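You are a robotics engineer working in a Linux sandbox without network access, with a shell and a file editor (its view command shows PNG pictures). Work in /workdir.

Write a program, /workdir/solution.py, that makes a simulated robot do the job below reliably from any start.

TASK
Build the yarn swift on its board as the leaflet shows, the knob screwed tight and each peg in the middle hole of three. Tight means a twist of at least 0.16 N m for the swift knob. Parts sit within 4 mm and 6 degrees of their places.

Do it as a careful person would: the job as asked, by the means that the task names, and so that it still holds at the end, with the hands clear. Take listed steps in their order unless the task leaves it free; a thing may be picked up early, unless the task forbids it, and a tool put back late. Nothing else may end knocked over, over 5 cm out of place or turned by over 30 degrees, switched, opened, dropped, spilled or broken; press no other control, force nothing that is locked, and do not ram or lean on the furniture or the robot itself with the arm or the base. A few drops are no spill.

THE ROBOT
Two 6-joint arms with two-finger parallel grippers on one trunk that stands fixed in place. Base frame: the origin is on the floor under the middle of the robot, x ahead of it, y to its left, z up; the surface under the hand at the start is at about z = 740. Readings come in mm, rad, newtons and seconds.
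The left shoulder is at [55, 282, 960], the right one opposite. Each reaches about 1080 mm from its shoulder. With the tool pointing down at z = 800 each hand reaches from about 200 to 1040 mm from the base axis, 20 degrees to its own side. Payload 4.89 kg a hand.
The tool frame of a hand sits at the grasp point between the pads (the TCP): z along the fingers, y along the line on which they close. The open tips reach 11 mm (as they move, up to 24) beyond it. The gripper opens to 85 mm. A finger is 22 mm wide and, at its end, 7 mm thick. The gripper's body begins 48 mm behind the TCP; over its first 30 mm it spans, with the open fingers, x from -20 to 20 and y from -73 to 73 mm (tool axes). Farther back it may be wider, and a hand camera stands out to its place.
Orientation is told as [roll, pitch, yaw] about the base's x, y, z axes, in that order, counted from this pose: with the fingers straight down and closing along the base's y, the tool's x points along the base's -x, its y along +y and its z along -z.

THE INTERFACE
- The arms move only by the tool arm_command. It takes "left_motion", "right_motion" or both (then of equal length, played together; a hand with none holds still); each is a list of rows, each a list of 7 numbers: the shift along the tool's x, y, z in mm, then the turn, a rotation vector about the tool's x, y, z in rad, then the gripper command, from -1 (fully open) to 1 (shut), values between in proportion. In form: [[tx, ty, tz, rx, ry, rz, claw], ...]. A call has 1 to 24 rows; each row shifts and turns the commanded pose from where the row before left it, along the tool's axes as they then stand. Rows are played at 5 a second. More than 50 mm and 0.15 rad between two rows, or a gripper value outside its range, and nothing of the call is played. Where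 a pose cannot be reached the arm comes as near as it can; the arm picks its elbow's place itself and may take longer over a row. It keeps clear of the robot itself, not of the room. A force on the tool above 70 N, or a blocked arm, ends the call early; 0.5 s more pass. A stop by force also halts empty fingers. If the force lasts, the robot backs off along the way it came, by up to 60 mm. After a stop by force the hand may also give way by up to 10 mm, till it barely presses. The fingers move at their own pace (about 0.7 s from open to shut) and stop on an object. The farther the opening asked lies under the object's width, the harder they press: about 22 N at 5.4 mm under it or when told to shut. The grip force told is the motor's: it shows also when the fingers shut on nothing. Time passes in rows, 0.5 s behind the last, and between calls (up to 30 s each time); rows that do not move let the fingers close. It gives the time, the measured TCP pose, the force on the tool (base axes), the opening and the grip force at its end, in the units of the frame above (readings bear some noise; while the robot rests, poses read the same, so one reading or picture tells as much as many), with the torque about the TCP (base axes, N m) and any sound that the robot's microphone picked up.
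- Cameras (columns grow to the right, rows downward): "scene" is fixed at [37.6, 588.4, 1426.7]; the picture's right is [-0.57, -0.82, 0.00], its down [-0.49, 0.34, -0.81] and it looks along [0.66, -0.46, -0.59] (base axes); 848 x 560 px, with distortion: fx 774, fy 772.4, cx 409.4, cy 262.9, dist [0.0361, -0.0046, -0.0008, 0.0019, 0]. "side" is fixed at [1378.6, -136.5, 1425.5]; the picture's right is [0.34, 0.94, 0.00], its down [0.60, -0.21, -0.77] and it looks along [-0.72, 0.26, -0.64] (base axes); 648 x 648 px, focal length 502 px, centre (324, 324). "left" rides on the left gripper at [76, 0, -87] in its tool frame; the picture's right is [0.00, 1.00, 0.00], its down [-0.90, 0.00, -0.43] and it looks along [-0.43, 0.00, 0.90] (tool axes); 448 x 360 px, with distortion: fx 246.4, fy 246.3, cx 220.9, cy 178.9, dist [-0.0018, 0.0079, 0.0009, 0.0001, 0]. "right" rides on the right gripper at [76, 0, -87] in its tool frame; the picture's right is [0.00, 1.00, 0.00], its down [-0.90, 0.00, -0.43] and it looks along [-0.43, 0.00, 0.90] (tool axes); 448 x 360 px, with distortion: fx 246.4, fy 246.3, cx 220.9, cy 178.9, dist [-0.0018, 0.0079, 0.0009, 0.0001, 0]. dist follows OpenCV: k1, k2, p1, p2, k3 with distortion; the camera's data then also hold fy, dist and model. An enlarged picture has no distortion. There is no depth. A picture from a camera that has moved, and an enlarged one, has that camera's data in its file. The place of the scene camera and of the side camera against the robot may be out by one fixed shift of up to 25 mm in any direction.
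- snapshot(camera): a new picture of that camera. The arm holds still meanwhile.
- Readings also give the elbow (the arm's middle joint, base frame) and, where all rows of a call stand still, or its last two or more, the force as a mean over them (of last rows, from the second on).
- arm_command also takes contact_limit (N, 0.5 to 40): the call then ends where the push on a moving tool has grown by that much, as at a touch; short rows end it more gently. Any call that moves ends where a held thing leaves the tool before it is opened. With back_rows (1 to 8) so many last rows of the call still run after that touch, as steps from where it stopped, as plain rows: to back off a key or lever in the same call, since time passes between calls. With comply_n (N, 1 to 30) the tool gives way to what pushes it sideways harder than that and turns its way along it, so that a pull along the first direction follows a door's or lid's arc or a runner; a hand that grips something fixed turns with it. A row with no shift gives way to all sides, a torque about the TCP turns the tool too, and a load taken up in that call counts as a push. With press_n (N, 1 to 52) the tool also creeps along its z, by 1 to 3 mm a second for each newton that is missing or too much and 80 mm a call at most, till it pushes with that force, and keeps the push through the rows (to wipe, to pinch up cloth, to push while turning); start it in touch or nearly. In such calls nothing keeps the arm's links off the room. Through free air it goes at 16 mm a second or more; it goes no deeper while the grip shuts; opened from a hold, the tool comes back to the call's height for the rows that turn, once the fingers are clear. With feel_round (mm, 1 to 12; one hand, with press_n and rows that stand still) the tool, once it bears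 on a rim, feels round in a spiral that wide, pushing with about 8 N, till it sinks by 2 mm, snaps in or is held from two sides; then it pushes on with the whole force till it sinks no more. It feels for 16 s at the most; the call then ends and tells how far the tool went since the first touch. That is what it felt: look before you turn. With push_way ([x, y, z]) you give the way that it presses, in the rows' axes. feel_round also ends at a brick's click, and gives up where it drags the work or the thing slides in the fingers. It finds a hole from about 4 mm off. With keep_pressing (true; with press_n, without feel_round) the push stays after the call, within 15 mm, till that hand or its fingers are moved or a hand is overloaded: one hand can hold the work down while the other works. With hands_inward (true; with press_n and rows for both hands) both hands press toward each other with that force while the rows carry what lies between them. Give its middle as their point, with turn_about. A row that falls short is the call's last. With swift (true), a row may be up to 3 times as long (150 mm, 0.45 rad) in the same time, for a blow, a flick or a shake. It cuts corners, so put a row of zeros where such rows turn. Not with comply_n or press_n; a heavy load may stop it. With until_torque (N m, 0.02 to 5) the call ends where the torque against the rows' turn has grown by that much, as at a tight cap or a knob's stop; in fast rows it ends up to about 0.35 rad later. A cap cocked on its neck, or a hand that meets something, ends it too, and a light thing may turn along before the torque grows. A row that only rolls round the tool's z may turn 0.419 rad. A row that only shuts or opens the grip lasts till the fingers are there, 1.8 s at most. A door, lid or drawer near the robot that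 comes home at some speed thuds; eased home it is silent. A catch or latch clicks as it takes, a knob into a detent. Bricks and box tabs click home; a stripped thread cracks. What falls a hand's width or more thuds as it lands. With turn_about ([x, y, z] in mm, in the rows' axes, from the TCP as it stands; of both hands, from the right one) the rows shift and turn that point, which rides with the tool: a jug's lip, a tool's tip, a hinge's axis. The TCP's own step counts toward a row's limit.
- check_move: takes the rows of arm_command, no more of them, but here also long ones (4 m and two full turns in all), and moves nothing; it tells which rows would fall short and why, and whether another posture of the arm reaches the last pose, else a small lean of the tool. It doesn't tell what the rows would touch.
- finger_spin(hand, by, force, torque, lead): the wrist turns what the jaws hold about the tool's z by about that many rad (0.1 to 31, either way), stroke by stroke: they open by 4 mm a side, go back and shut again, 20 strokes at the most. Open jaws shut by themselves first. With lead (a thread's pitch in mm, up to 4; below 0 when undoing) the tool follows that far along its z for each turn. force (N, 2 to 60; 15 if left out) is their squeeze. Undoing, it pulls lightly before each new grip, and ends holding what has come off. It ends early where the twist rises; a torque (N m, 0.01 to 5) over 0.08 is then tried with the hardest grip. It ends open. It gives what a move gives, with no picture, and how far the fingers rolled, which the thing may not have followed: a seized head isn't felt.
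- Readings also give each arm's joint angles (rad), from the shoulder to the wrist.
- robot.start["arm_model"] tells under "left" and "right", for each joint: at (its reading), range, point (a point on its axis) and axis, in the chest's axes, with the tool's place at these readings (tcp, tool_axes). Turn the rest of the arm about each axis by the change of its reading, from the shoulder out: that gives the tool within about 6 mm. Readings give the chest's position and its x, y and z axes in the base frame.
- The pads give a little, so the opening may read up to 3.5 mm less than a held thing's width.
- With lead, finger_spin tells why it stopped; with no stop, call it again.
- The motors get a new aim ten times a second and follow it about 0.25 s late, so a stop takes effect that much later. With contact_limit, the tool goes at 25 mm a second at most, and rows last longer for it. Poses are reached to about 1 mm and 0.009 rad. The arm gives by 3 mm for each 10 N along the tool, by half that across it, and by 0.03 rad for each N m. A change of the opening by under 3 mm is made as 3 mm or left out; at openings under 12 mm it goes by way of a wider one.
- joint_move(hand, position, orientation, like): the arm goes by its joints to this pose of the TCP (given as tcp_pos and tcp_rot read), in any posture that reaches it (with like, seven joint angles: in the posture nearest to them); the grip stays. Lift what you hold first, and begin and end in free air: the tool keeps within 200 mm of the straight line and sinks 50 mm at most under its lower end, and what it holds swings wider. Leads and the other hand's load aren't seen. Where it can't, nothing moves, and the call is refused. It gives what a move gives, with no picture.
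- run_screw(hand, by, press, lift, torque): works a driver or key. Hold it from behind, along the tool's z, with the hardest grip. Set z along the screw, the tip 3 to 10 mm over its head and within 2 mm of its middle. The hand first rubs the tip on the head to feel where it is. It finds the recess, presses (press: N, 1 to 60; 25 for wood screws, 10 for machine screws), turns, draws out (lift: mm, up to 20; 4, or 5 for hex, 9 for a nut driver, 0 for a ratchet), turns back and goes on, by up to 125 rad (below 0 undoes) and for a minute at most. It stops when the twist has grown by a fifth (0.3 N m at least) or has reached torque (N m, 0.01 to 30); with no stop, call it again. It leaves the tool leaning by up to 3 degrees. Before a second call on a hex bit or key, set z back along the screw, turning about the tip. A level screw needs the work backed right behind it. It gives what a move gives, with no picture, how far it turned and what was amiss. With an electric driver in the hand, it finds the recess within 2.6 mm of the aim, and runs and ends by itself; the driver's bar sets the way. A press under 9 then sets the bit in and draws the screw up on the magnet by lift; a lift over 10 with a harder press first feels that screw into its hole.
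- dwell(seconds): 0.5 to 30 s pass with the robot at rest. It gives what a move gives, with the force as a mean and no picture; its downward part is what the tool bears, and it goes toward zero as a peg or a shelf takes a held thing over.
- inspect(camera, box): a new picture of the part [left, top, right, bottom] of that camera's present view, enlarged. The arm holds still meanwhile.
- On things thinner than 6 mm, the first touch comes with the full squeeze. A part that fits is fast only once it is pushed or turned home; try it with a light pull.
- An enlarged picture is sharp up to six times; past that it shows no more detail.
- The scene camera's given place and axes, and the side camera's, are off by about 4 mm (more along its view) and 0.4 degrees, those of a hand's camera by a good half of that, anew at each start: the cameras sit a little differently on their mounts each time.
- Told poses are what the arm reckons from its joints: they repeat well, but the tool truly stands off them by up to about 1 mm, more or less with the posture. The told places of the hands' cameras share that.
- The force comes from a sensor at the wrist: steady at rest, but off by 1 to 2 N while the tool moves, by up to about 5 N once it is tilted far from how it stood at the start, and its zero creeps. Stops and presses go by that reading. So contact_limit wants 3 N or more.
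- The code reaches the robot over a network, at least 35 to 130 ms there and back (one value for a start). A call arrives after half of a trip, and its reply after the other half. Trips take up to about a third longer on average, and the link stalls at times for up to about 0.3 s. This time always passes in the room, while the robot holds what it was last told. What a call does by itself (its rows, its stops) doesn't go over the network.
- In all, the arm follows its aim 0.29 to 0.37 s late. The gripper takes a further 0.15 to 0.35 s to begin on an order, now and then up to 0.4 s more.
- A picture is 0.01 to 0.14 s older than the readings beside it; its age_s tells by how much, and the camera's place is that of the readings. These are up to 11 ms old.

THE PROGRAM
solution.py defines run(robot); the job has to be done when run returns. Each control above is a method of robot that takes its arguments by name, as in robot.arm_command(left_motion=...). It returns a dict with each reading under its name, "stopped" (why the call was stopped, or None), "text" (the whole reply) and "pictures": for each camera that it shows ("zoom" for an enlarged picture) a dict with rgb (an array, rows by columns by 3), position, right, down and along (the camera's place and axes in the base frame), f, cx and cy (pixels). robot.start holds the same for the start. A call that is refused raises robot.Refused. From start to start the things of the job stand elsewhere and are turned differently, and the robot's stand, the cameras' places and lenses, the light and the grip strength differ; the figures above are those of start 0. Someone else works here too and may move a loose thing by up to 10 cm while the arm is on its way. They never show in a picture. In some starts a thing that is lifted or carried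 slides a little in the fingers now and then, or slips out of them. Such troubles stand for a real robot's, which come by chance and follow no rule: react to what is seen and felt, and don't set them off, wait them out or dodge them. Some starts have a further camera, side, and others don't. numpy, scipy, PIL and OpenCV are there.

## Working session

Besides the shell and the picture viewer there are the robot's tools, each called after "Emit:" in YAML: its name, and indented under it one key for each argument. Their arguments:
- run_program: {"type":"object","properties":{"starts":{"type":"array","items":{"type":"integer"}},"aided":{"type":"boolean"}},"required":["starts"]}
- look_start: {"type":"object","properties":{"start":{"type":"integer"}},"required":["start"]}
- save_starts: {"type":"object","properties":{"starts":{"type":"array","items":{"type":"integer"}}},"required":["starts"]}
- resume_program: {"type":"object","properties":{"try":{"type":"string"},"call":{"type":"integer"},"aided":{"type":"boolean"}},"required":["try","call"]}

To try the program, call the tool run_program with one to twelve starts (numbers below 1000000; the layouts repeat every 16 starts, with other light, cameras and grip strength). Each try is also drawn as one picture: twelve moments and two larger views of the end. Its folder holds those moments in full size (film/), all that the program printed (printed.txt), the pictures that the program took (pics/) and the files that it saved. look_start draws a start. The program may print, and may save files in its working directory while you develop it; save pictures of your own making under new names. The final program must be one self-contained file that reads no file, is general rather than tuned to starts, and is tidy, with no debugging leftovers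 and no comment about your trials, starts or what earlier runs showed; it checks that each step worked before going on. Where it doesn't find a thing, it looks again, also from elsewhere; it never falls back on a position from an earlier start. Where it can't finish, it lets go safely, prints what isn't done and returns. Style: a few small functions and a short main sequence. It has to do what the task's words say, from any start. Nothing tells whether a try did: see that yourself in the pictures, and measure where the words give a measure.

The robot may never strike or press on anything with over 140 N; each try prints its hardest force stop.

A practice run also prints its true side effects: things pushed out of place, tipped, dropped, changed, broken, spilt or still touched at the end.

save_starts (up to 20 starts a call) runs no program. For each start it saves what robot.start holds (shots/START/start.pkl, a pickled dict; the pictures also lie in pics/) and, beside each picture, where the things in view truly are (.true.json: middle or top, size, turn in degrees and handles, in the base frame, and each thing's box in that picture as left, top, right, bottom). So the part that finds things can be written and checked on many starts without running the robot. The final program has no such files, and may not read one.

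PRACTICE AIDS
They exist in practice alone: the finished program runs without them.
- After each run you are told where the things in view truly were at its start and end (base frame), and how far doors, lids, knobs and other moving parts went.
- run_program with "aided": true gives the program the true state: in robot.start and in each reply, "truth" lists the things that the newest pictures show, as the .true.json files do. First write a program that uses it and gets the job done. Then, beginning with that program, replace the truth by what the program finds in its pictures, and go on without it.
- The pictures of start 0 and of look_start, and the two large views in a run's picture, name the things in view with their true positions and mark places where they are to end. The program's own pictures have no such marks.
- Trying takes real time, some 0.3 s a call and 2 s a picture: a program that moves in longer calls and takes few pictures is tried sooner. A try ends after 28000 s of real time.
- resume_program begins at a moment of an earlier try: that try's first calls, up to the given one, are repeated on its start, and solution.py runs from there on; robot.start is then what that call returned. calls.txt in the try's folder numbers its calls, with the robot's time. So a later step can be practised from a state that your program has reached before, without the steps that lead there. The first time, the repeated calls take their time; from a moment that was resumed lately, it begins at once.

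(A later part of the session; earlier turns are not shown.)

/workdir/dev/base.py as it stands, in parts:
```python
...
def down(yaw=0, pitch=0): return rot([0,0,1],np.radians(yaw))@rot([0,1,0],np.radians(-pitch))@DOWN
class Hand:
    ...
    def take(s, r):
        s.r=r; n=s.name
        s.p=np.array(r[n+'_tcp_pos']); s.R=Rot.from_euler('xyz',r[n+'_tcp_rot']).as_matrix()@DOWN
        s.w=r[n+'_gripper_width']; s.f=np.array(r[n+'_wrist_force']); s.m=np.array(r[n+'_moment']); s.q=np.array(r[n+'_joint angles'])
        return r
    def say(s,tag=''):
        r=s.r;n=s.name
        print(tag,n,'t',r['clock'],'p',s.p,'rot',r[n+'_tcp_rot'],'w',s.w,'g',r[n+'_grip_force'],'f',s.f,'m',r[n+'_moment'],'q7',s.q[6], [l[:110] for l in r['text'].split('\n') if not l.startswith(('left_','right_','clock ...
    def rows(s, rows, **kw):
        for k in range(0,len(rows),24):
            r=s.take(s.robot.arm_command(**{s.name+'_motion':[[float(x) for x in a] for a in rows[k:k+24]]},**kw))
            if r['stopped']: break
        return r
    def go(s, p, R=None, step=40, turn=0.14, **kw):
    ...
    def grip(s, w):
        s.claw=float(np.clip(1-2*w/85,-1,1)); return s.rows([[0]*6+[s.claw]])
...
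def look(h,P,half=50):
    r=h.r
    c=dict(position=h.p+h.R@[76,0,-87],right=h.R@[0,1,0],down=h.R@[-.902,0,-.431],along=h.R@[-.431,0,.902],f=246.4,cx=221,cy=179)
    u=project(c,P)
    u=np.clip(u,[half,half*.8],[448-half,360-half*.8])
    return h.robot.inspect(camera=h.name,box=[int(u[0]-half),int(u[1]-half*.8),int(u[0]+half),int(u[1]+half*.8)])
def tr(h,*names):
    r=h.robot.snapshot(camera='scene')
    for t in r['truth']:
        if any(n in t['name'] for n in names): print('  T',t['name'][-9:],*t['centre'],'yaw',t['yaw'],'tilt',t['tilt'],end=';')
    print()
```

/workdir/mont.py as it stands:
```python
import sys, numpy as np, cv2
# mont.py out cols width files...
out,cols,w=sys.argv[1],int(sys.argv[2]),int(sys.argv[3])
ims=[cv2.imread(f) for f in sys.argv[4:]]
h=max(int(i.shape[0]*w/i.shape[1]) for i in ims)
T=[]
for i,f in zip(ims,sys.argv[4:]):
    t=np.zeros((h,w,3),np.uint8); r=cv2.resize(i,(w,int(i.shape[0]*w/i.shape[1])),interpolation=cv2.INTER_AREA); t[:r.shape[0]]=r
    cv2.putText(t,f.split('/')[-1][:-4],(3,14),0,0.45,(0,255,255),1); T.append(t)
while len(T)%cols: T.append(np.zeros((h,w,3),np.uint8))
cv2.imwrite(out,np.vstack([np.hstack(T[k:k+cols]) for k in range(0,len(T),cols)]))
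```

```bash
cd /workdir; cat $(ls -d runs/* | tail -1)/printed.txt | cut -c1-250 | tr -d '\n' | sed 's/\(tight\|undo\|down\|regrip\|press\|turn\|peg\|pull\|hover\) \(right\|left\)/\n&/g; s/tilt 0//g; s/ T wift//g; s/ T swift//g' | sed 's/rot \[[^]]*\]//; s/w 31.. g 4...//'
```

```text
start right t 211.7 p [705.4 -39.3 838.5]  w 45.6 g 0.1 f [ 0.  -0.7  0.2] m [0.09, 0.02, 0.0] q7 2.623 ['fingers rolled: 15.708', 'strokes: 6']
regrip right t 219.5 p [704.6 -39.9 834. ]   f [ 0.  -0.1 -0.3] m [0.02, -0.02, 0.02] q7 -2.403 []
turn right t 221.8 p [704.9 -40.3 833.5]   f [-0.4 -1.1 -0.2] m [0.05, -0.08, 0.02] q7 0.737 []  arm 704.0 -39.0 793.0 yaw -1.0 ;  knob 704.0 -40.0 820.0 yaw 16.0 ;  base 704.0 -40.0 783.0 yaw -91.0 ;
regrip right t 227.7 p [705.  -39.5 834. ]   f [-0.6 -1.   0.1] m [0.04, -0.08, -0.03] q7 -2.405 []
press right t 229.2 p [705.  -39.5 834. ]   f [-3.3 -2.1 12. ] m [-0.01, 0.06, 0.0] q7 -2.405 []
tight right t 230.3 p [705.  -39.5 834. ]   f [-3.6 -1.8 11.9] m [-0.06, 0.08, 0.03] q7 -2.258 []  arm 705.0 -39.0 793.0 yaw -1.0 ;  knob 705.0 -39.0 820.0 yaw 8.0 ;  base 705.0 -39.0 783.0 yaw -91.0 ;
tight right t 231.5 p [705.  -39.5 834. ]   f [-3.6 -2.2 12.5] m [-0.01, 0.06, 0.03] q7 -2.108 []  arm 705.0 -39.0 793.0 yaw -1.0 ;  knob 705.0 -39.0 820.0 yaw -1.0 ;  base 705.0 -39.0 783.0 yaw -91.0 ;
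tight right t 232.7 p [705.1 -39.4 833.9]   f [-3.3 -2.  10.4] m [0.01, -0.13, 0.03] q7 -1.958 []  arm 705.0 -39.0 793.0 yaw -1.0 ;  knob 705.0 -39.0 819.0 yaw -10.0 ;  base 705.0 -39.0 783.0 yaw -91.0 ;
tight right t 233.9 p [705.1 -39.4 833.9]   f [-3.6 -2.1 11.1] m [0.09, -0.1, 0.05] q7 -1.806 []  arm 705.0 -39.0 793.0 yaw -1.0 ;  knob 705.0 -39.0 819.0 yaw -18.0 ;  base 705.0 -39.0 783.0 yaw -91.0 ;
tight right t 235.1 p [705.1 -39.3 833.9]   f [-3.8 -1.6 11.9] m [-0.02, 0.06, 0.02] q7 -1.656 []  arm 705.0 -39.0 793.0 yaw -1.0 ;  knob 705.0 -39.0 819.0 yaw -27.0 ;  base 705.0 -39.0 783.0 yaw -91.0 ;
tight right t 236.3 p [705.2 -39.3 833.8]   f [-4.5 -1.7 11.5] m [0.04, -0.16, 0.04] q7 -1.504 []  arm 705.0 -39.0 793.0 yaw -1.0 ;  knob 705.0 -39.0 819.0 yaw -36.0 ;  base 705.0 -39.0 783.0 yaw -91.0 ;
tight right t 237.5 p [705.2 -39.3 833.8]   f [-3.2 -1.7 11.8] m [0.0, 0.16, 0.04] q7 -1.356 []  arm 705.0 -39.0 793.0 yaw -1.0 ;  knob 705.0 -39.0 819.0 yaw -44.0 ;  base 705.0 -39.0 783.0 yaw -91.0 ;
tight right t 238.7 p [705.3 -39.3 833.8]   f [-2.7 -1.5 12. ] m [0.01, 0.15, 0.02] q7 -1.208 []  arm 705.0 -39.0 793.0 yaw -1.0 ;  knob 705.0 -39.0 819.0 yaw -53.0 ;  base 705.0 -39.0 783.0 yaw -91.0 ;
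tight right t 239.9 p [705.3 -39.3 833.8]   f [-2.4 -1.6 12. ] m [0.0, 0.17, 0.03] q7 -1.058 []  arm 705.0 -39.0 793.0 yaw -1.0 ;  knob 705.0 -39.0 819.0 yaw -62.0 ;  base 705.0 -39.0 783.0 yaw -91.0 ;
tight right t 241.1 p [705.3 -39.3 833.8]   f [-2.9 -2.  12. ] m [0.09, 0.08, 0.02] q7 -0.906 []  arm 705.0 -39.0 793.0 yaw -1.0 ;  knob 705.0 -39.0 819.0 yaw -71.0 ;  base 705.0 -39.0 783.0 yaw -91.0 ;
tight right t 242.3 p [705.3 -39.3 833.8]   f [-2.7 -1.5 12. ] m [-0.02, 0.08, 0.03] q7 -0.757 []  arm 705.0 -39.0 793.0 yaw -1.0 ;  knob 705.0 -39.0 819.0 yaw -79.0 ;  base 705.0 -39.0 783.0 yaw -91.0 ;
tight right t 243.5 p [705.3 -39.3 833.7]   f [-2.2 -1.8 12.1] m [0.02, 0.15, 0.04] q7 -0.609 []  arm 705.0 -39.0 793.0 yaw -1.0 ;  knob 705.0 -39.0 819.0 yaw -88.0 ;  base 705.0 -39.0 783.0 yaw -91.0 ;
tight right t 244.7 p [705.3 -39.3 833.7]   f [-3.1 -2.  12.4] m [0.05, 0.05, 0.03] q7 -0.461 []  arm 705.0 -39.0 793.0 yaw -1.0 ;  knob 705.0 -39.0 819.0 yaw -97.0 ;  base 705.0 -39.0 783.0 yaw -91.0 ;
tight right t 245.9 p [705.3 -39.2 833.7]   f [-3.2 -2.8 11.7] m [0.43, 0.11, 0.03] q7 -0.309 []  arm 705.0 -39.0 793.0 yaw -1.0 ;  knob 705.0 -39.0 819.0 yaw -105.0 ;  base 705.0 -39.0 783.0 yaw -91.0 ;
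tight right t 247.1 p [705.3 -39.2 833.7]   f [-3.5 -1.6 11.6] m [-0.03, 0.05, 0.03] q7 -0.155 []  arm 705.0 -39.0 793.0 yaw -1.0 ;  knob 705.0 -39.0 819.0 yaw -114.0 ;  base 705.0 -39.0 783.0 yaw -91.0 ;
tight right t 248.3 p [705.3 -39.1 833.7]   f [-3.4 -2.1 11.9] m [-0.03, 0.08, 0.04] q7 -0.005 []  arm 705.0 -39.0 793.0 yaw -1.0 ;  knob 705.0 -39.0 819.0 yaw -123.0 ;  base 705.0 -39.0 783.0 yaw -91.0 ;
tight right t 249.4 p [705.3 -39.  833.6]   f [-3.4 -3.6 12.4] m [0.19, 0.13, 0.03] q7 0.145 []  arm 705.0 -39.0 793.0 yaw -1.0 ;  knob 705.0 -39.0 819.0 yaw -132.0 ;  base 705.0 -39.0 783.0 yaw -91.0 ;
tight right t 250.6 p [705.3 -39.  833.6]   f [-0.4 -1.1 11.7] m [0.05, 0.06, 0.08] q7 0.293 []  arm 705.0 -39.0 793.0 yaw -1.0 ;  knob 705.0 -39.0 819.0 yaw -140.0 ;  base 705.0 -39.0 783.0 yaw -91.0 ;
tight right t 251.9 p [705.3 -39.3 833.5]   f [-1.1 -1.3 11. ] m [0.07, -0.13, 0.18] q7 0.438 []  arm 705.0 -39.0 793.0 yaw -1.0 ;  knob 705.0 -39.0 819.0 yaw -148.0 ;  base 705.0 -39.0 783.0 yaw -91.0 ;
tight right t 253.0 p [705.3 -39.2 833.5]   f [-1.1 -1.1 10.9] m [0.08, -0.16, 0.28] q7 0.586 []  arm 705.0 -39.0 793.0 yaw -1.0 ;  knob 705.0 -39.0 819.0 yaw -157.0 ;  base 705.0 -39.0 783.0 yaw -91.0 ;
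tight right t 254.2 p [705.3 -39.2 833.4]   f [-2.1  0.8 11.6] m [0.11, -0.15, 0.43] q7 0.735 []  arm 705.0 -39.0 793.0 yaw -1.0 ;  knob 706.0 -39.0 819.0 yaw -166.0 ;  base 706.0 -39.0 783.0 yaw -91.0 ;100.53000688552856dwell right t 255.9 p [705.4 -39.2 833.4] rot [0.006, -0.005, -0.384] w 31.3 g 42.0 f [-1.6  1.  11.2] m [0.1, -0.14, 0.41] q7 0.737 []
undo right t 256.8 p [705.3 -39.2 833.4]   f [ 0.6 -0.7 10.3] m [0.03, 0.11, -0.32] q7 0.717 []  arm 705.0 -39.0 793.0 yaw -1.0 ;  knob 706.0 -39.0 819.0 yaw -164.0 ;  base 706.0 -39.0 783.0 yaw -91.0 ;
undo right t 257.8 p [705.4 -39.2 833.5]   f [-1.3 -1.  11.5] m [0.11, -0.14, -0.3] q7 0.681 []  arm 705.0 -39.0 793.0 yaw -1.0 ;  knob 706.0 -39.0 819.0 yaw -162.0 ;  base 706.0 -39.0 783.0 yaw -91.0 ;
undo right t 258.8 p [705.4 -39.2 833.5]   f [-0.9 -0.6 11.7] m [0.02, -0.08, -0.3] q7 0.634 []  arm 705.0 -39.0 793.0 yaw -1.0 ;  knob 706.0 -39.0 819.0 yaw -160.0 ;  base 706.0 -39.0 783.0 yaw -91.0 ;
undo right t 259.8 p [705.3 -39.3 833.5]   f [-0.1 -1.1 11.7] m [0.06, 0.15, -0.27] q7 0.599 []  arm 705.0 -39.0 793.0 yaw -1.0 ;  knob 706.0 -39.0 819.0 yaw -158.0 ;  base 706.0 -39.0 783.0 yaw -91.0 ;
undo right t 260.8 p [705.4 -39.2 833.5]   f [-1.  -1.1 11.3] m [0.08, -0.1, -0.26] q7 0.557 []  arm 705.0 -39.0 793.0 yaw -1.0 ;  knob 706.0 -39.0 819.0 yaw -155.0 ;  base 706.0 -39.0 783.0 yaw -91.0 ;
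undo right t 261.8 p [705.4 -39.2 833.5]   f [-1.4 -1.8 11. ] m [0.32, -0.11, -0.24] q7 0.517 []  arm 705.0 -39.0 793.0 yaw -1.0 ;  knob 706.0 -39.0 819.0 yaw -153.0 ;  base 706.0 -39.0 783.0 yaw -91.0 ;
undo right t 262.8 p [705.4 -39.2 833.5]   f [-1.3 -1.7 11.4] m [0.16, -0.14, -0.19] q7 0.478 []  arm 705.0 -39.0 793.0 yaw -1.0 ;  knob 706.0 -39.0 819.0 yaw -151.0 ;  base 706.0 -39.0 783.0 yaw -91.0 ;
undo right t 263.8 p [705.4 -39.2 833.5]   f [-2.2  0.5 11.7] m [0.3, -0.11, -0.16] q7 0.433 []  arm 706.0 -39.0 793.0 yaw -1.0 ;  knob 706.0 -39.0 819.0 yaw -149.0 ;  base 706.0 -39.0 783.0 yaw -91.0 ;
tight right t 264.8 p [705.4 -39.2 833.5]   f [-1.2 -2.1 11.6] m [0.34, -0.08, 0.23] q7 0.482 []  arm 706.0 -39.0 793.0 yaw -1.0 ;  knob 706.0 -39.0 819.0 yaw -151.0 ;  base 706.0 -39.0 783.0 yaw -91.0 ;
tight right t 265.8 p [705.4 -39.2 833.5]   f [-1.1  1.5 11. ] m [-0.01, -0.09, 0.24] q7 0.534 []  arm 706.0 -39.0 793.0 yaw -1.0 ;  knob 706.0 -39.0 819.0 yaw -154.0 ;  base 706.0 -39.0 783.0 yaw -91.0 ;
tight right t 266.8 p [705.4 -39.2 833.5]   f [-1.5  1.  11.1] m [0.08, -0.15, 0.26] q7 0.592 []  arm 706.0 -39.0 793.0 yaw -1.0 ;  knob 706.0 -39.0 819.0 yaw -158.0 ;  base 706.0 -39.0 783.0 yaw -91.0 ;
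tight right t 267.8 p [705.4 -39.2 833.5]   f [-2.   1.  10.9] m [0.08, -0.2, 0.3] q7 0.658 []  arm 706.0 -39.0 793.0 yaw -1.0 ;  knob 706.0 -39.0 819.0 yaw -161.0 ;  base 706.0 -39.0 783.0 yaw -91.0 ;
tight right t 268.8 p [705.4 -39.2 833.4]   f [-1.4 -1.4 11.1] m [0.08, -0.2, 0.28] q7 0.717 []  arm 706.0 -39.0 793.0 yaw -1.0 ;  knob 706.0 -39.0 819.0 yaw -165.0 ;  base 706.0 -39.0 783.0 yaw -91.0 ;
tight right t 269.8 p [705.8 -39.4 833.4]   f [-1.3 -0.8 10.9] m [0.0, -0.23, 0.54] q7 0.77 []  arm 706.0 -39.0 793.0 yaw -3.0 ;  knob 706.0 -39.0 819.0 yaw -168.0 ;  base 706.0 -39.0 783.0 yaw -94.0 ;un
press right t 271.4 p [705.2 -39.4 833.5]   f [0.8 0.6 0.1] m [0.05, -0.37, 0.12] q7 0.784 []  arm 705.0 -39.0 793.0 yaw -94.0 ;  arm 705.0 -39.0 793.0 yaw -4.0 ;  knob 705.0 -39.0 819.0 yaw -168.0 ;  base 705.0 -39.0 783.0 yaw -94.0 ;
peg left t 282.8 p [705.3 230.5 835.1]  w 17.6 g 41.7 f [ 0.1 -0.1 -0.1] m [0.01, 0.01, 0.0] q7 0.089 []
pull left t 284.5 p [704.9 229.8 845. ]  w 17.6 g 41.7 f [-0.3  0.4 -0.9] m [0.07, -0.04, -0.02] q7 0.091 []up left t 285.6 p [705.1 229.6 900.3] rot [0.0, -0.004, 0.003] w 17.6 g 41.3 f [ 0.3  0.  -0.6] m [0.01, 0.05, 0.01] q7 0.091 []
hover left t 288.0 p [704.4 110.8 889.1]  w 17.6 g 41.4 f [-0.3 -0.1 -0.4] m [0.01, -0.02, 0.0] q7 0.262 []
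down left t 289.4 p [705.4 111.3 887.1]  w 17.6 g 41.5 f [ 0.  -0.2 -0.1] m [0.02, 0.01, 0.01] q7 0.26 []
down left t 290.7 p [705.5 111.3 884.6]  w 17.6 g 41.9 f [ 0.8 -0.2 -0.3] m [0.02, 0.12, 0.0] q7 0.26 []
down left t 292.0 p [705.3 111.2 882.9]  w 17.6 g 42.1 f [ 0.2 -0.2  0.5] m [0.04, 0.06, 0.01] q7 0.26 []
down left t 293.3 p [705.1 111.1 881. ]  w 17.6 g 41.6 f [0.3 0.  0.6] m [0.05, 0.06, 0.0] q7 0.26 []
down left t 294.8 p [705.3 111.2 878.2]  w 17.6 g 41.9 f [ 0.2 -0.2  0.3] m [0.04, 0.03, 0.0] q7 0.26 []
down left t 296.1 p [705.3 111.1 877. ]  w 17.6 g 41.8 f [ 0.2 -0.4  0. ] m [0.06, 0.04, 0.01] q7 0.26 []
down left t 297.4 p [705.  111.1 875.3]  w 17.6 g 41.7 f [-0.4 -0.6  2.4] m [0.07, -0.02, 0.01] q7 0.26 []
down left t 298.6 p [705.7 111.  874.6]  w 17.6 g 42.1 f [-0.4 -0.4  5.6] m [0.11, -0.02, 0.01] q7 0.26 []  arm 705.0 -39.0 794.0 yaw -94.0 tilt 4;  peg 635.0 230.0 797.0 yaw -90.0 ;  peg 705.0 111.0 837.0 yaw -90.0 tilt 1;  peg 635.0 -310.0 797.0 yaw -90.0 ;  peg 705.0 -310.0 797.0 yaw -90.0 ;  T
down left t 300.1 p [705.4 110.9 874.2]  w 17.6 g 42.1 f [-0.1  0.5  7.4] m [0.13, 0.0, 0.01] q7 0.262 []  arm 705.0 -39.0 794.0 yaw -94.0 tilt 4;  peg 635.0 230.0 797.0 yaw -90.0 ;  peg 705.0 111.0 836.0 yaw -90.0 ;  peg 635.0 -310.0 797.0 yaw -90.0 ;  peg 705.0 -310.0 797.0 yaw -90.0 ;  T
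down left t 301.4 p [705.6 111.8 872. ]  w 17.6 g 42.0 f [0.2 1.7 8.1] m [0.22, 0.04, 0.02] q7 0.262 []  arm 705.0 -37.0 796.0 yaw -94.0 tilt 6;  peg 635.0 230.0 797.0 yaw -90.0 ;  peg 705.0 112.0 834.0 yaw -90.0 ;  peg 635.0 -310.0 797.0 yaw -90.0 ;  peg 705.0 -310.0 797.0 yaw -90.0 ;  T
down left t 302.8 p [705.7 111.6 869.8]  w 17.6 g 41.7 f [0.  2.7 8.2] m [0.26, 0.04, 0.01] q7 0.262 []  arm 705.0 -36.0 799.0 yaw -94.0 tilt 7;  peg 635.0 230.0 797.0 yaw -90.0 ;  peg 705.0 112.0 832.0 yaw -90.0 ;  peg 635.0 -310.0 797.0 yaw -90.0 ;  peg 705.0 -310.0 797.0 yaw -90.0 ;  T
down left t 304.2 p [705.8 112.1 867.7]  w 17.6 g 41.5 f [0.1 3.  8.3] m [0.22, 0.06, 0.0] q7 0.262 []  arm 704.0 -35.0 801.0 yaw -95.0 tilt 9;  peg 635.0 230.0 797.0 yaw -90.0 ;  peg 706.0 113.0 830.0 yaw -90.0 tilt 1;  peg 635.0 -310.0 797.0 yaw -90.0 ;  base 704.0 -36.0 791.0 yaw -95.0 tilt 5;  arm 705.0 -39.0 793.0 yaw -95.0 ;  peg 635.0 230.0 797.0 yaw -90.0 ;  peg 791.0 110.0 760.0 yaw 24.0 tilt 89;  peg 635.0 -310.0 797.0 yaw -90.0 ;  peg 705.0 -310.0 797.0 yaw -90.0 ;  T
```

```bash
cd /workdir; cat > dev/e5.py <<'EOF'
def onz(c,u,v,z):
    d=c['along']+(u-c['cx'])/c['f']*c['right']+(v-c['cy'])/c.get('fy',c['f'])*c['down']
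    return c['position']+d*(z-c['position'][2])/d[2]
def hole(h,P):
    h.robot.dwell(seconds=0.5)
    c=look(h,P,40)['pictures']['zoom']; g=cv2.GaussianBlur(c['rgb'].astype(np.float32),(0,0),2)
    m=((g[...,0]-g[...,2])<0.5*np.median(g[130:230,170:280,0]-g[130:230,170:280,2])).astype(np.uint8)
    n,lab,st,ce=cv2.connectedComponentsWithStats(m)
    k=min([k for k in range(1,n) if st[k,4]>300],key=lambda k:np.linalg.norm(ce[k]-[224,180]))
    return onz(c,*ce[k],801)
def run(robot):
    L,H=Hand(robot,'left'),Hand(robot,'right')
    H.go([705,-40,920]); H.go([600,-300,1000],down()); tr(H,'knob','base','dark','pale')
    for src,dst,off in (([705,230],[707,110],[0,0]),([635,230],[707,150],[1.5,0])):
        L.go([dst[0]+76,dst[1],900],down()); P=hole(L,[*dst,802])-[0.5,1.6,0]; print('hole',P)
        L.go([*src,900],down()); L.grip(40); L.go([*src,835],down()); L.go([*src,835],down()); L.grip(0); L.say('peg')
        L.go([*src,900]); L.say('up'); look(L,[*src,850],70)
        x,y=P[:2]+off
        L.go([x,y,900],down()); L.go([x,y,886],down()); L.go([x,y,886],down()); L.say('hover'); look(L,[x,y,820],70)
        for k in range(12):
            L.rows([[0,0,1,0,0,0,1]]*2); L.say('down')
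            if L.f[2]>2: tr(L,'base','pale')
            if L.f[2]>6.5: break
        look(L,[x,y,810],70); tr(L,'peg')
        L.rows([[0,0,-1,0,0,0,1]]*3); L.say('back');tr(L,'peg','pale')
        L.rows([[0,0,-1,0,0,0,1]]*3); L.say('back');tr(L,'peg','pale')
        L.rows([[0,0,-1,0,0,0,1]]*3); L.say('back');tr(L,'peg','pale')
        L.grip(40); L.go([x,y,940]); tr(L,'peg','base','pale')
EOF
cat dev/base.py dev/e5.py > solution.py
```

```text
(no output)
```

Emit:
resume_program:
  try: "runs/005_start13"
  call: 64
  aided: true

```text
start 13: the program ran to its end; ended at 288 s after 77 calls; force stops 0; side effects: none; picture: runs/008_start13/film.png
truly, at the start (base frame, mm): bearing washer middle [724.0, 94.0, 757.0], turned -38.0 degrees; pale swift arm middle [585.0, -40.0, 761.0], turned -90.0 degrees; dark swift arm middle [525.0, -40.0, 761.0], turned -90.0 degrees; swift peg middle [635.0, 230.0, 797.0], turned -90.0 degrees; swift peg middle [705.0, 230.0, 797.0], turned -90.0 degrees; swift peg middle [635.0, -310.0, 797.0], turned -90.0 degrees; swift peg middle [705.0, -310.0, 797.0], turned -90.0 degrees; swift knob middle [807.0, -180.0, 768.0], turned -34.0 degrees; swift board middle [655.0, -40.0, 755.0], turned -90.0 degrees; swift base middle [705.0, -40.0, 783.0], turned -90.0 degrees; orange t-shirt middle [631.0, 578.0, 772.0], its own corners (two of the hem, then the upper outer ends) [[636.0, 499.0, 741.0], [627.0, 571.0, 741.0], [729.0, 627.0, 741.0], [554.0, 523.0, 741.0]], the middle of its top edge [653.0, 662.0, 745.0], 20% lying open; leaflet middle [1029.0, 217.0, 873.0], turned -103.0 degrees
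truly, at the end (base frame, mm): bearing washer middle [705.0, -39.0, 779.0], turned -33.0 degrees; pale swift arm middle [705.0, -39.0, 793.0], turned -94.0 degrees; dark swift arm middle [705.0, -39.0, 793.0], turned -4.0 degrees; swift peg middle [631.0, 163.0, 760.0], turned -97.0 degrees; swift peg middle [716.0, 110.0, 829.0], turned -87.0 degrees; swift peg middle [635.0, -310.0, 797.0], turned -90.0 degrees; swift peg middle [705.0, -310.0, 797.0], turned -90.0 degrees; swift knob middle [705.0, -39.0, 820.0], turned -164.0 degrees; swift base middle [705.0, -39.0, 783.0], turned -91.0 degrees; swift board middle [655.0, -40.0, 755.0], turned -90.0 degrees; leaflet middle [1029.0, 217.0, 873.0], turned -103.0 degrees; yellow tea towel middle [863.0, -542.0, 748.0], its own corners [[711.0, -497.0, 741.0], [713.0, -628.0, 741.0], [758.0, -587.0, 745.0], [924.0, -434.0, 741.0]], 35% lying open
1 []
down left t 273.5 p [699.1 151.6 875.7] rot [0.005, 0.002, -0.005] w 17.6 g 41.7 f [-0.3 -0.5 -0.2] m [0.07, -0.04, 0.0] q7 0.201 []
down left t 274.6 p [699.  151.5 873.3] rot [0.005, 0.002, -0.005] w 17.6 g 41.9 f [0.  0.  0.4] m [0.01, 0.01, 0.01] q7 0.201 []
down left t 275.6 p [698.9 151.5 871.7] rot [0.005, 0.002, -0.005] w 17.6 g 41.8 f [ 0.  -0.2 -0.1] m [0.02, 0.0, 0.0] q7 0.201 []
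down left t 276.7 p [699.2 151.7 869.6] rot [0.005, 0.002, -0.005] w 17.6 g 41.8 f [0.2 0.1 0.3] m [-0.03, 0.02, 0.0] q7 0.201 []
down left t 277.8 p [698.9 151.6 867.6] rot [0.005, 0.002, -0.005] w 17.6 g 41.8 f [ 0.6 -0.2 -0.1] m [0.02, 0.08, 0.01] q7 0.201 []
down left t 278.9 p [698.9 151.6 865.9] rot [0.005, 0.002, -0.005] w 17.6 g 41.5 f [-0.1  0.3 -0.4] m [-0.05, -0.01, 0.0] q7 0.201 []
down left t 280.0 p [699.1 151.6 863.6] rot [0.005, 0.002, -0.005] w 17.6 g 41.9 f [0.2 0.4 0.2] m [-0.05, 0.03, -0.01] q7 0.201 []
down left t 281.1 p [698.8 151.7 861.8] rot [0.005, 0.002, -0.005] w 17.6 g 41.4 f [0.2 0.2 0.1] m [-0.02, 0.03, -0.01] q7 0.201 []
  T swift peg 698.0 151.0 824.0 yaw -91.0 tilt 0;  T swift peg 716.0 111.0 826.0 yaw -87.0 tilt 2;  T swift peg 635.0 -310.0 797.0 yaw -90.0 tilt 0;
back left t 282.6 p [698.9 151.5 864.6] rot [0.005, 0.002, -0.005] w 17.6 g 41.5 f [-0.3  0.2 -0.6] m [-0.04, -0.05, 0.0] q7 0.201 []
  T swift arm 705.0 -39.0 793.0 yaw -94.0 tilt 1;  T swift peg 698.0 151.0 827.0 yaw -91.0 tilt 0;  T swift peg 716.0 111.0 828.0 yaw -87.0 tilt 1;  T swift peg 635.0 -310.0 797.0 yaw -90.0 tilt 0;
back left t 283.9 p [699.  151.6 867.9] rot [0.005, 0.002, -0.005] w 17.6 g 41.9 f [-0.1  0.1 -0.4] m [-0.03, 0.0, 0.0] q7 0.201 []
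  T swift arm 705.0 -39.0 793.0 yaw -94.0 tilt 0;  T swift peg 698.0 151.0 831.0 yaw -91.0 tilt 0;  T swift peg 716.0 110.0 829.0 yaw -87.0 tilt 0;  T swift peg 635.0 -310.0 797.0 yaw -90.0 tilt 0;
back left t 285.3 p [698.9 151.5 871.1] rot [0.005, 0.002, -0.005] w 17.6 g 42.1 f [ 0.6 -0.1 -1. ] m [-0.01, 0.08, 0.0] q7 0.201 []
  T swift arm 705.0 -39.0 793.0 yaw -94.0 tilt 0;  T swift peg 698.0 151.0 834.0 yaw -91.0 tilt 0;  T swift peg 716.0 110.0 829.0 yaw -87.0 tilt 0;  T swift peg 635.0 -310.0 797.0 yaw -90.0 tilt 0;
  T swift arm 705.0 -39.0 793.0 yaw -94.0 tilt 0;  T swift peg 631.0 163.0 760.0 yaw -97.0 tilt 89;  T swift peg 716.0 110.0 829.0 yaw -87.0 tilt 0;  T swift peg 635.0 -310.0 797.0 yaw -90.0 tilt 0;  T swift peg 705.0 -310.0 797.0 yaw -90.0 tilt 0;  T wift base 705.0 -39.0 783.0 yaw -91.0 tilt 0;
```

```bash
cd /workdir; R=$(ls -d runs/* | tail -1); cat $R/printed.txt | sed 's/rot \[[^]]*\]//; s/ g 4...//; s/q7 [-0-9.]*//; s/T swift peg [67]35.0 -310[^;]*;//; s/T swift peg 705.0 -310[^;]*;//; s/  T s*wift//g; s/\.0 / /g' | cut -c1-200;  python3 mont.py /tmp/a.png 4 448 $(ls $R/pics/*zoom.png | tail -8)
```

```text
 arm 705 -39 793 yaw -91 tilt 0; arm 705 -39 793 yaw -1 tilt 0; knob 705 -39 820 yaw -164 tilt 0; base 705 -39 783 yaw -91 tilt 0;
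hole [706.9  111.61 801.  ]
peg left t 228.7 p [705.2 230.3 834.6]  w 17.6 f [0.  0.1 0. ] m [-0.02, 0.01, 0.0]  []
up left t 229.8 p [704.3 230.2 900.4]  w 17.6 f [ 0.8  0.1 -0.9] m [-0.01, 0.13, -0.02]  []
hover left t 234.7 p [707.4 111.4 886.6]  w 17.6 f [ 0.3  0.4 -1.2] m [-0.05, 0.05, 0.0]  []
down left t 235.9 p [707.3 111.3 884.3]  w 17.6 f [ 0.4 -0.3 -0.3] m [0.05, 0.08, 0.0]  []
down left t 236.9 p [707.3 111.2 882.7]  w 17.6 f [ 0.1 -0.4  0.1] m [0.05, 0.02, 0.01]  []
down left t 238.1 p [707.3 111.2 880.4]  w 17.6 f [ 0.1 -0.2  0.1] m [0.01, 0.04, 0.01]  []
down left t 239.2 p [707.5 111.2 878.2]  w 17.6 f [ 0.   0.3 -0.4] m [-0.05, 0.0, 0.01]  []
down left t 240.2 p [707.1 111.  876.5]  w 17.6 f [-0.6  0.  -0.8] m [0.01, -0.07, 0.0]  []
down left t 241.3 p [707.2 111.2 874.5]  w 17.6 f [ 0.1 -0.2 -0.9] m [0.02, 0.02, 0.0]  []
down left t 242.4 p [707.3 111.  872.3]  w 17.6 f [ 0.1 -0.3 -0.2] m [0.04, 0.01, 0.0]  []
down left t 243.5 p [707.2 111.1 870.1]  w 17.6 f [-0.1 -0.5 -0.2] m [0.06, -0.01, -0.01]  []
down left t 244.6 p [707.1 111.1 868.1]  w 17.6 f [ 0.2 -0.7  0.1] m [0.09, 0.03, 0.01]  []
down left t 245.7 p [707.1 111.  866.1]  w 17.6 f [ 0.3 -0.6  0.4] m [0.09, 0.07, 0.01]  []
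down left t 247 p [707.4 111.2 864.7]  w 17.6 f [ 0.   0.8 -0.2] m [0.03, -0.01, 0.01]  []
down left t 248.1 p [707.3 111.4 862.6]  w 17.6 f [-0.2  0.4  0.1] m [0.05, -0.03, 0.0]  []
 peg 635 230 797 yaw -90 tilt 0; peg 708 111 826 yaw -90 tilt 1;    
back left t 249.6 p [707.1 111.3 865.3]  w 17.6 f [ 0.2  0.  -0.2] m [-0.01, 0.05, -0.01]  []
 arm 705 -39 793 yaw -91 tilt 1; peg 635 230 797 yaw -90 tilt 0; peg 708 111 828 yaw -90 tilt 1;    
back left t 251 p [707.  111.4 868.5]  w 17.6 f [ 0.4 -0.5 -0.7] m [0.06, 0.06, -0.01]  []
 arm 705 -39 793 yaw -91 tilt 0; peg 635 230 797 yaw -90 tilt 0; peg 707 111 832 yaw -90 tilt 1;    
back left t 252.4 p [707.  111.2 871.6]  w 17.6 f [ 0.4 -0.5 -0.6] m [0.07, 0.07, 0.0]  []
 arm 705 -39 793 yaw -91 tilt 0; peg 635 230 797 yaw -90 tilt 0; peg 708 111 834 yaw -90 tilt 1;    
 arm 705 -39 793 yaw -94 tilt 0; peg 635 230 797 yaw -90 tilt 0; peg 716 110 829 yaw -87 tilt 0;     base 705 -39 783 yaw -91 tilt 0;
hole [697.87 151.57 801.  ]
peg left t 263.5 p [635.6 230.2 834.9]  w 17.6 f [-0.3  0.7  0. ] m [-0.1, -0.03, 0.0]  []
up left t 264.6 p [634.5 230.8 899.8]  w 17.6 f [ 0.4 -0.6 -1.1] m [0.09, 0.06, -0.01]  []
hover left t 267.8 p [699.6 151.8 886.3]  w 17.6 f [0.2 0.2 0.1] m [-0.02, 0.05, 0.0]  []
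down left t 269 p [698.9 151.8 883.8]  w 17.6 f [ 0.1 -0.2 -0.3] m [0.03, 0.01, 0.01]  []
down left t 270.1 p [699.2 151.7 882. ]  w 17.6 f [ 0.1 -0.3 -0.4] m [0.03, 0.02, 0.02]  []
down left t 271.2 p [699.1 151.5 879.9]  w 17.6 f [-0.2 -0.4  0. ] m [0.06, -0.03, 0.01]  []
down left t 272.4 p [699.  151.4 877.6]  w 17.6 f [ 0.1  0.2 -0.3] m [-0.04, 0.02, 0.0]  []
down left t 273.5 p [699.1 151.6 875.7]  w 17.6 f [-0.3 -0.5 -0.2] m [0.07, -0.04, 0.0]  []
down left t 274.6 p [699.  151.5 873.3]  w 17.6 f [0.  0.  0.4] m [0.01, 0.01, 0.01]  []
down left t 275.6 p [698.9 151.5 871.7]  w 17.6 f [ 0.  -0.2 -0.1] m [0.02, 0.0, 0.0]  []
down left t 276.7 p [699.2 151.7 869.6]  w 17.6 f [0.2 0.1 0.3] m [-0.03, 0.02, 0.0]  []
down left t 277.8 p [698.9 151.6 867.6]  w 17.6 f [ 0.6 -0.2 -0.1] m [0.02, 0.08, 0.01]  []
down left t 278.9 p [698.9 151.6 865.9]  w 17.6 f [-0.1  0.3 -0.4] m [-0.05, -0.01, 0.0]  []
down left t 280 p [699.1 151.6 863.6]  w 17.6 f [0.2 0.4 0.2] m [-0.05, 0.03, -0.01]  []
down left t 281.1 p [698.8 151.7 861.8]  w 17.6 f [0.2 0.2 0.1] m [-0.02, 0.03, -0.01]  []
 peg 698 151 824 yaw -91 tilt 0; peg 716 111 826 yaw -87 tilt 2;  
back left t 282.6 p [698.9 151.5 864.6]  w 17.6 f [-0.3  0.2 -0.6] m [-0.04, -0.05, 0.0]  []
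 arm 705 -39 793 yaw -94 tilt 1; peg 698 151 827 yaw -91 tilt 0; peg 716 111 828 yaw -87 tilt 1;  
back left t 283.9 p [699.  151.6 867.9]  w 17.6 f [-0.1  0.1 -0.4] m [-0.03, 0.0, 0.0]  []
 arm 705 -39 793 yaw -94 tilt 0; peg 698 151 831 yaw -91 tilt 0; peg 716 110 829 yaw -87 tilt 0;  
back left t 285.3 p [698.9 151.5 871.1]  w 17.6 f [ 0.6 -0.1 -1. ] m [-0.01, 0.08, 0.0]  []
 arm 705 -39 793 yaw -94 tilt 0; peg 698 151 834 yaw -91 tilt 0; peg 716 110 829 yaw -87 tilt 0;  
 arm 705 -39 793 yaw -94 tilt 0; peg 631 163 760 yaw -97 tilt 89; peg 716 110 829 yaw -87 tilt 0;     base 705 -39 783 yaw -91 tilt 0;
```

View /tmp/a.png

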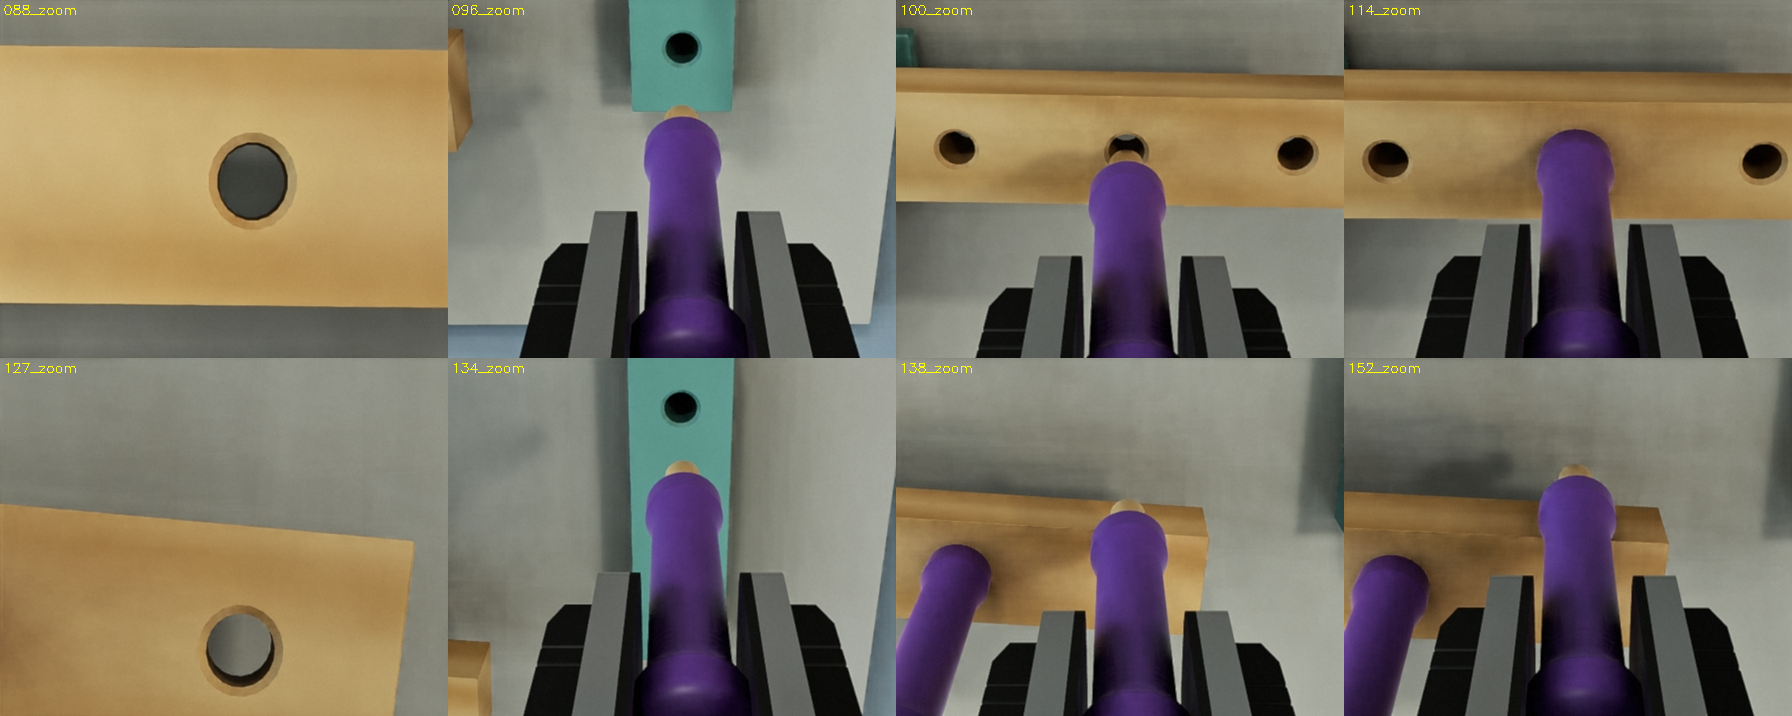

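```bash
cd /workdir; cat > dev/e6.py <<'EOF'
def run(robot):
    L,H=Hand(robot,'left'),Hand(robot,'right')
    things={}; log=[]
    def note(r):
        for t in r['truth']:
            if 'size' in t: things[(t['name'],tuple(t['centre']))]=t
    def keep(tag,h,r):
        note(r); log.append((tag,h.name,{k:v for k,v in r['pictures']['zoom'].items()},h.p,h.R,h.w))
    note(robot.start)
    pale=[t for t in things.values() if 'pale' in t['name']][0]
    S=np.array(pale['centre'])+[120,0,0]
    for h,s in ((L,1),(H,-1)):
        h.go([S[0]-175,S[1]+s*190,1190],down(0,10))
    for h in (L,H):
        h.take(robot.dwell(seconds=0.5))
        keep('wide',h,robot.inspect(camera=h.name,box=[0,0,448,360]))
        keep('fingers',h,robot.inspect(camera=h.name,box=[70,150,370,360]))
    get=lambda n:[np.array(t['centre']) for t in things.values() if n in t['name']]
    for h in (L,H):
        keep('base',h,look(h,S,75))
        keep('dark',h,look(h,get('dark')[0],130))
        for k in get('knob'): keep('knob',h,look(h,k,38))
    keep('washer',L,look(L,get('washer')[0],38))
    pegs=sorted(get('peg'),key=lambda p:(p[1],p[0]))
    keep('peg',L,look(L,pegs[-1],38)); keep('peg',H,look(H,pegs[0],38))
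    h,o,s=(L,H,1) if S[1]>0 else (H,L,-1)
    o.go([450,-s*420,1100],down())
    lean=max(0,(np.hypot(S[0]-60,abs(S[1])-420)-895)/4)
    for yaw in (0,-s*90):
        h.go([S[0]-20,S[1]+s*10,880],down(yaw)); h.take(robot.dwell(seconds=0.5))
        keep('base close',h,look(h,S,150)); keep('spindle',h,look(h,S+[0,0,35],38))
    d=get('dark')[0]
    h.go(d+[0,s*30,85],down(-s*90)); h.take(robot.dwell(seconds=0.5))
    keep('dark close',h,look(h,d+[0,s*50,0],120))
    keep('fingers',h,robot.inspect(camera=h.name,box=[70,150,370,360]))
    keep('finger',h,robot.inspect(camera=h.name,box=[40,205,160,320]))
    pickle.dump((log,list(things.values())),open('log.pkl','wb'))
EOF
cat dev/base.py dev/e6.py > solution.py
```

```text
(no output)
```

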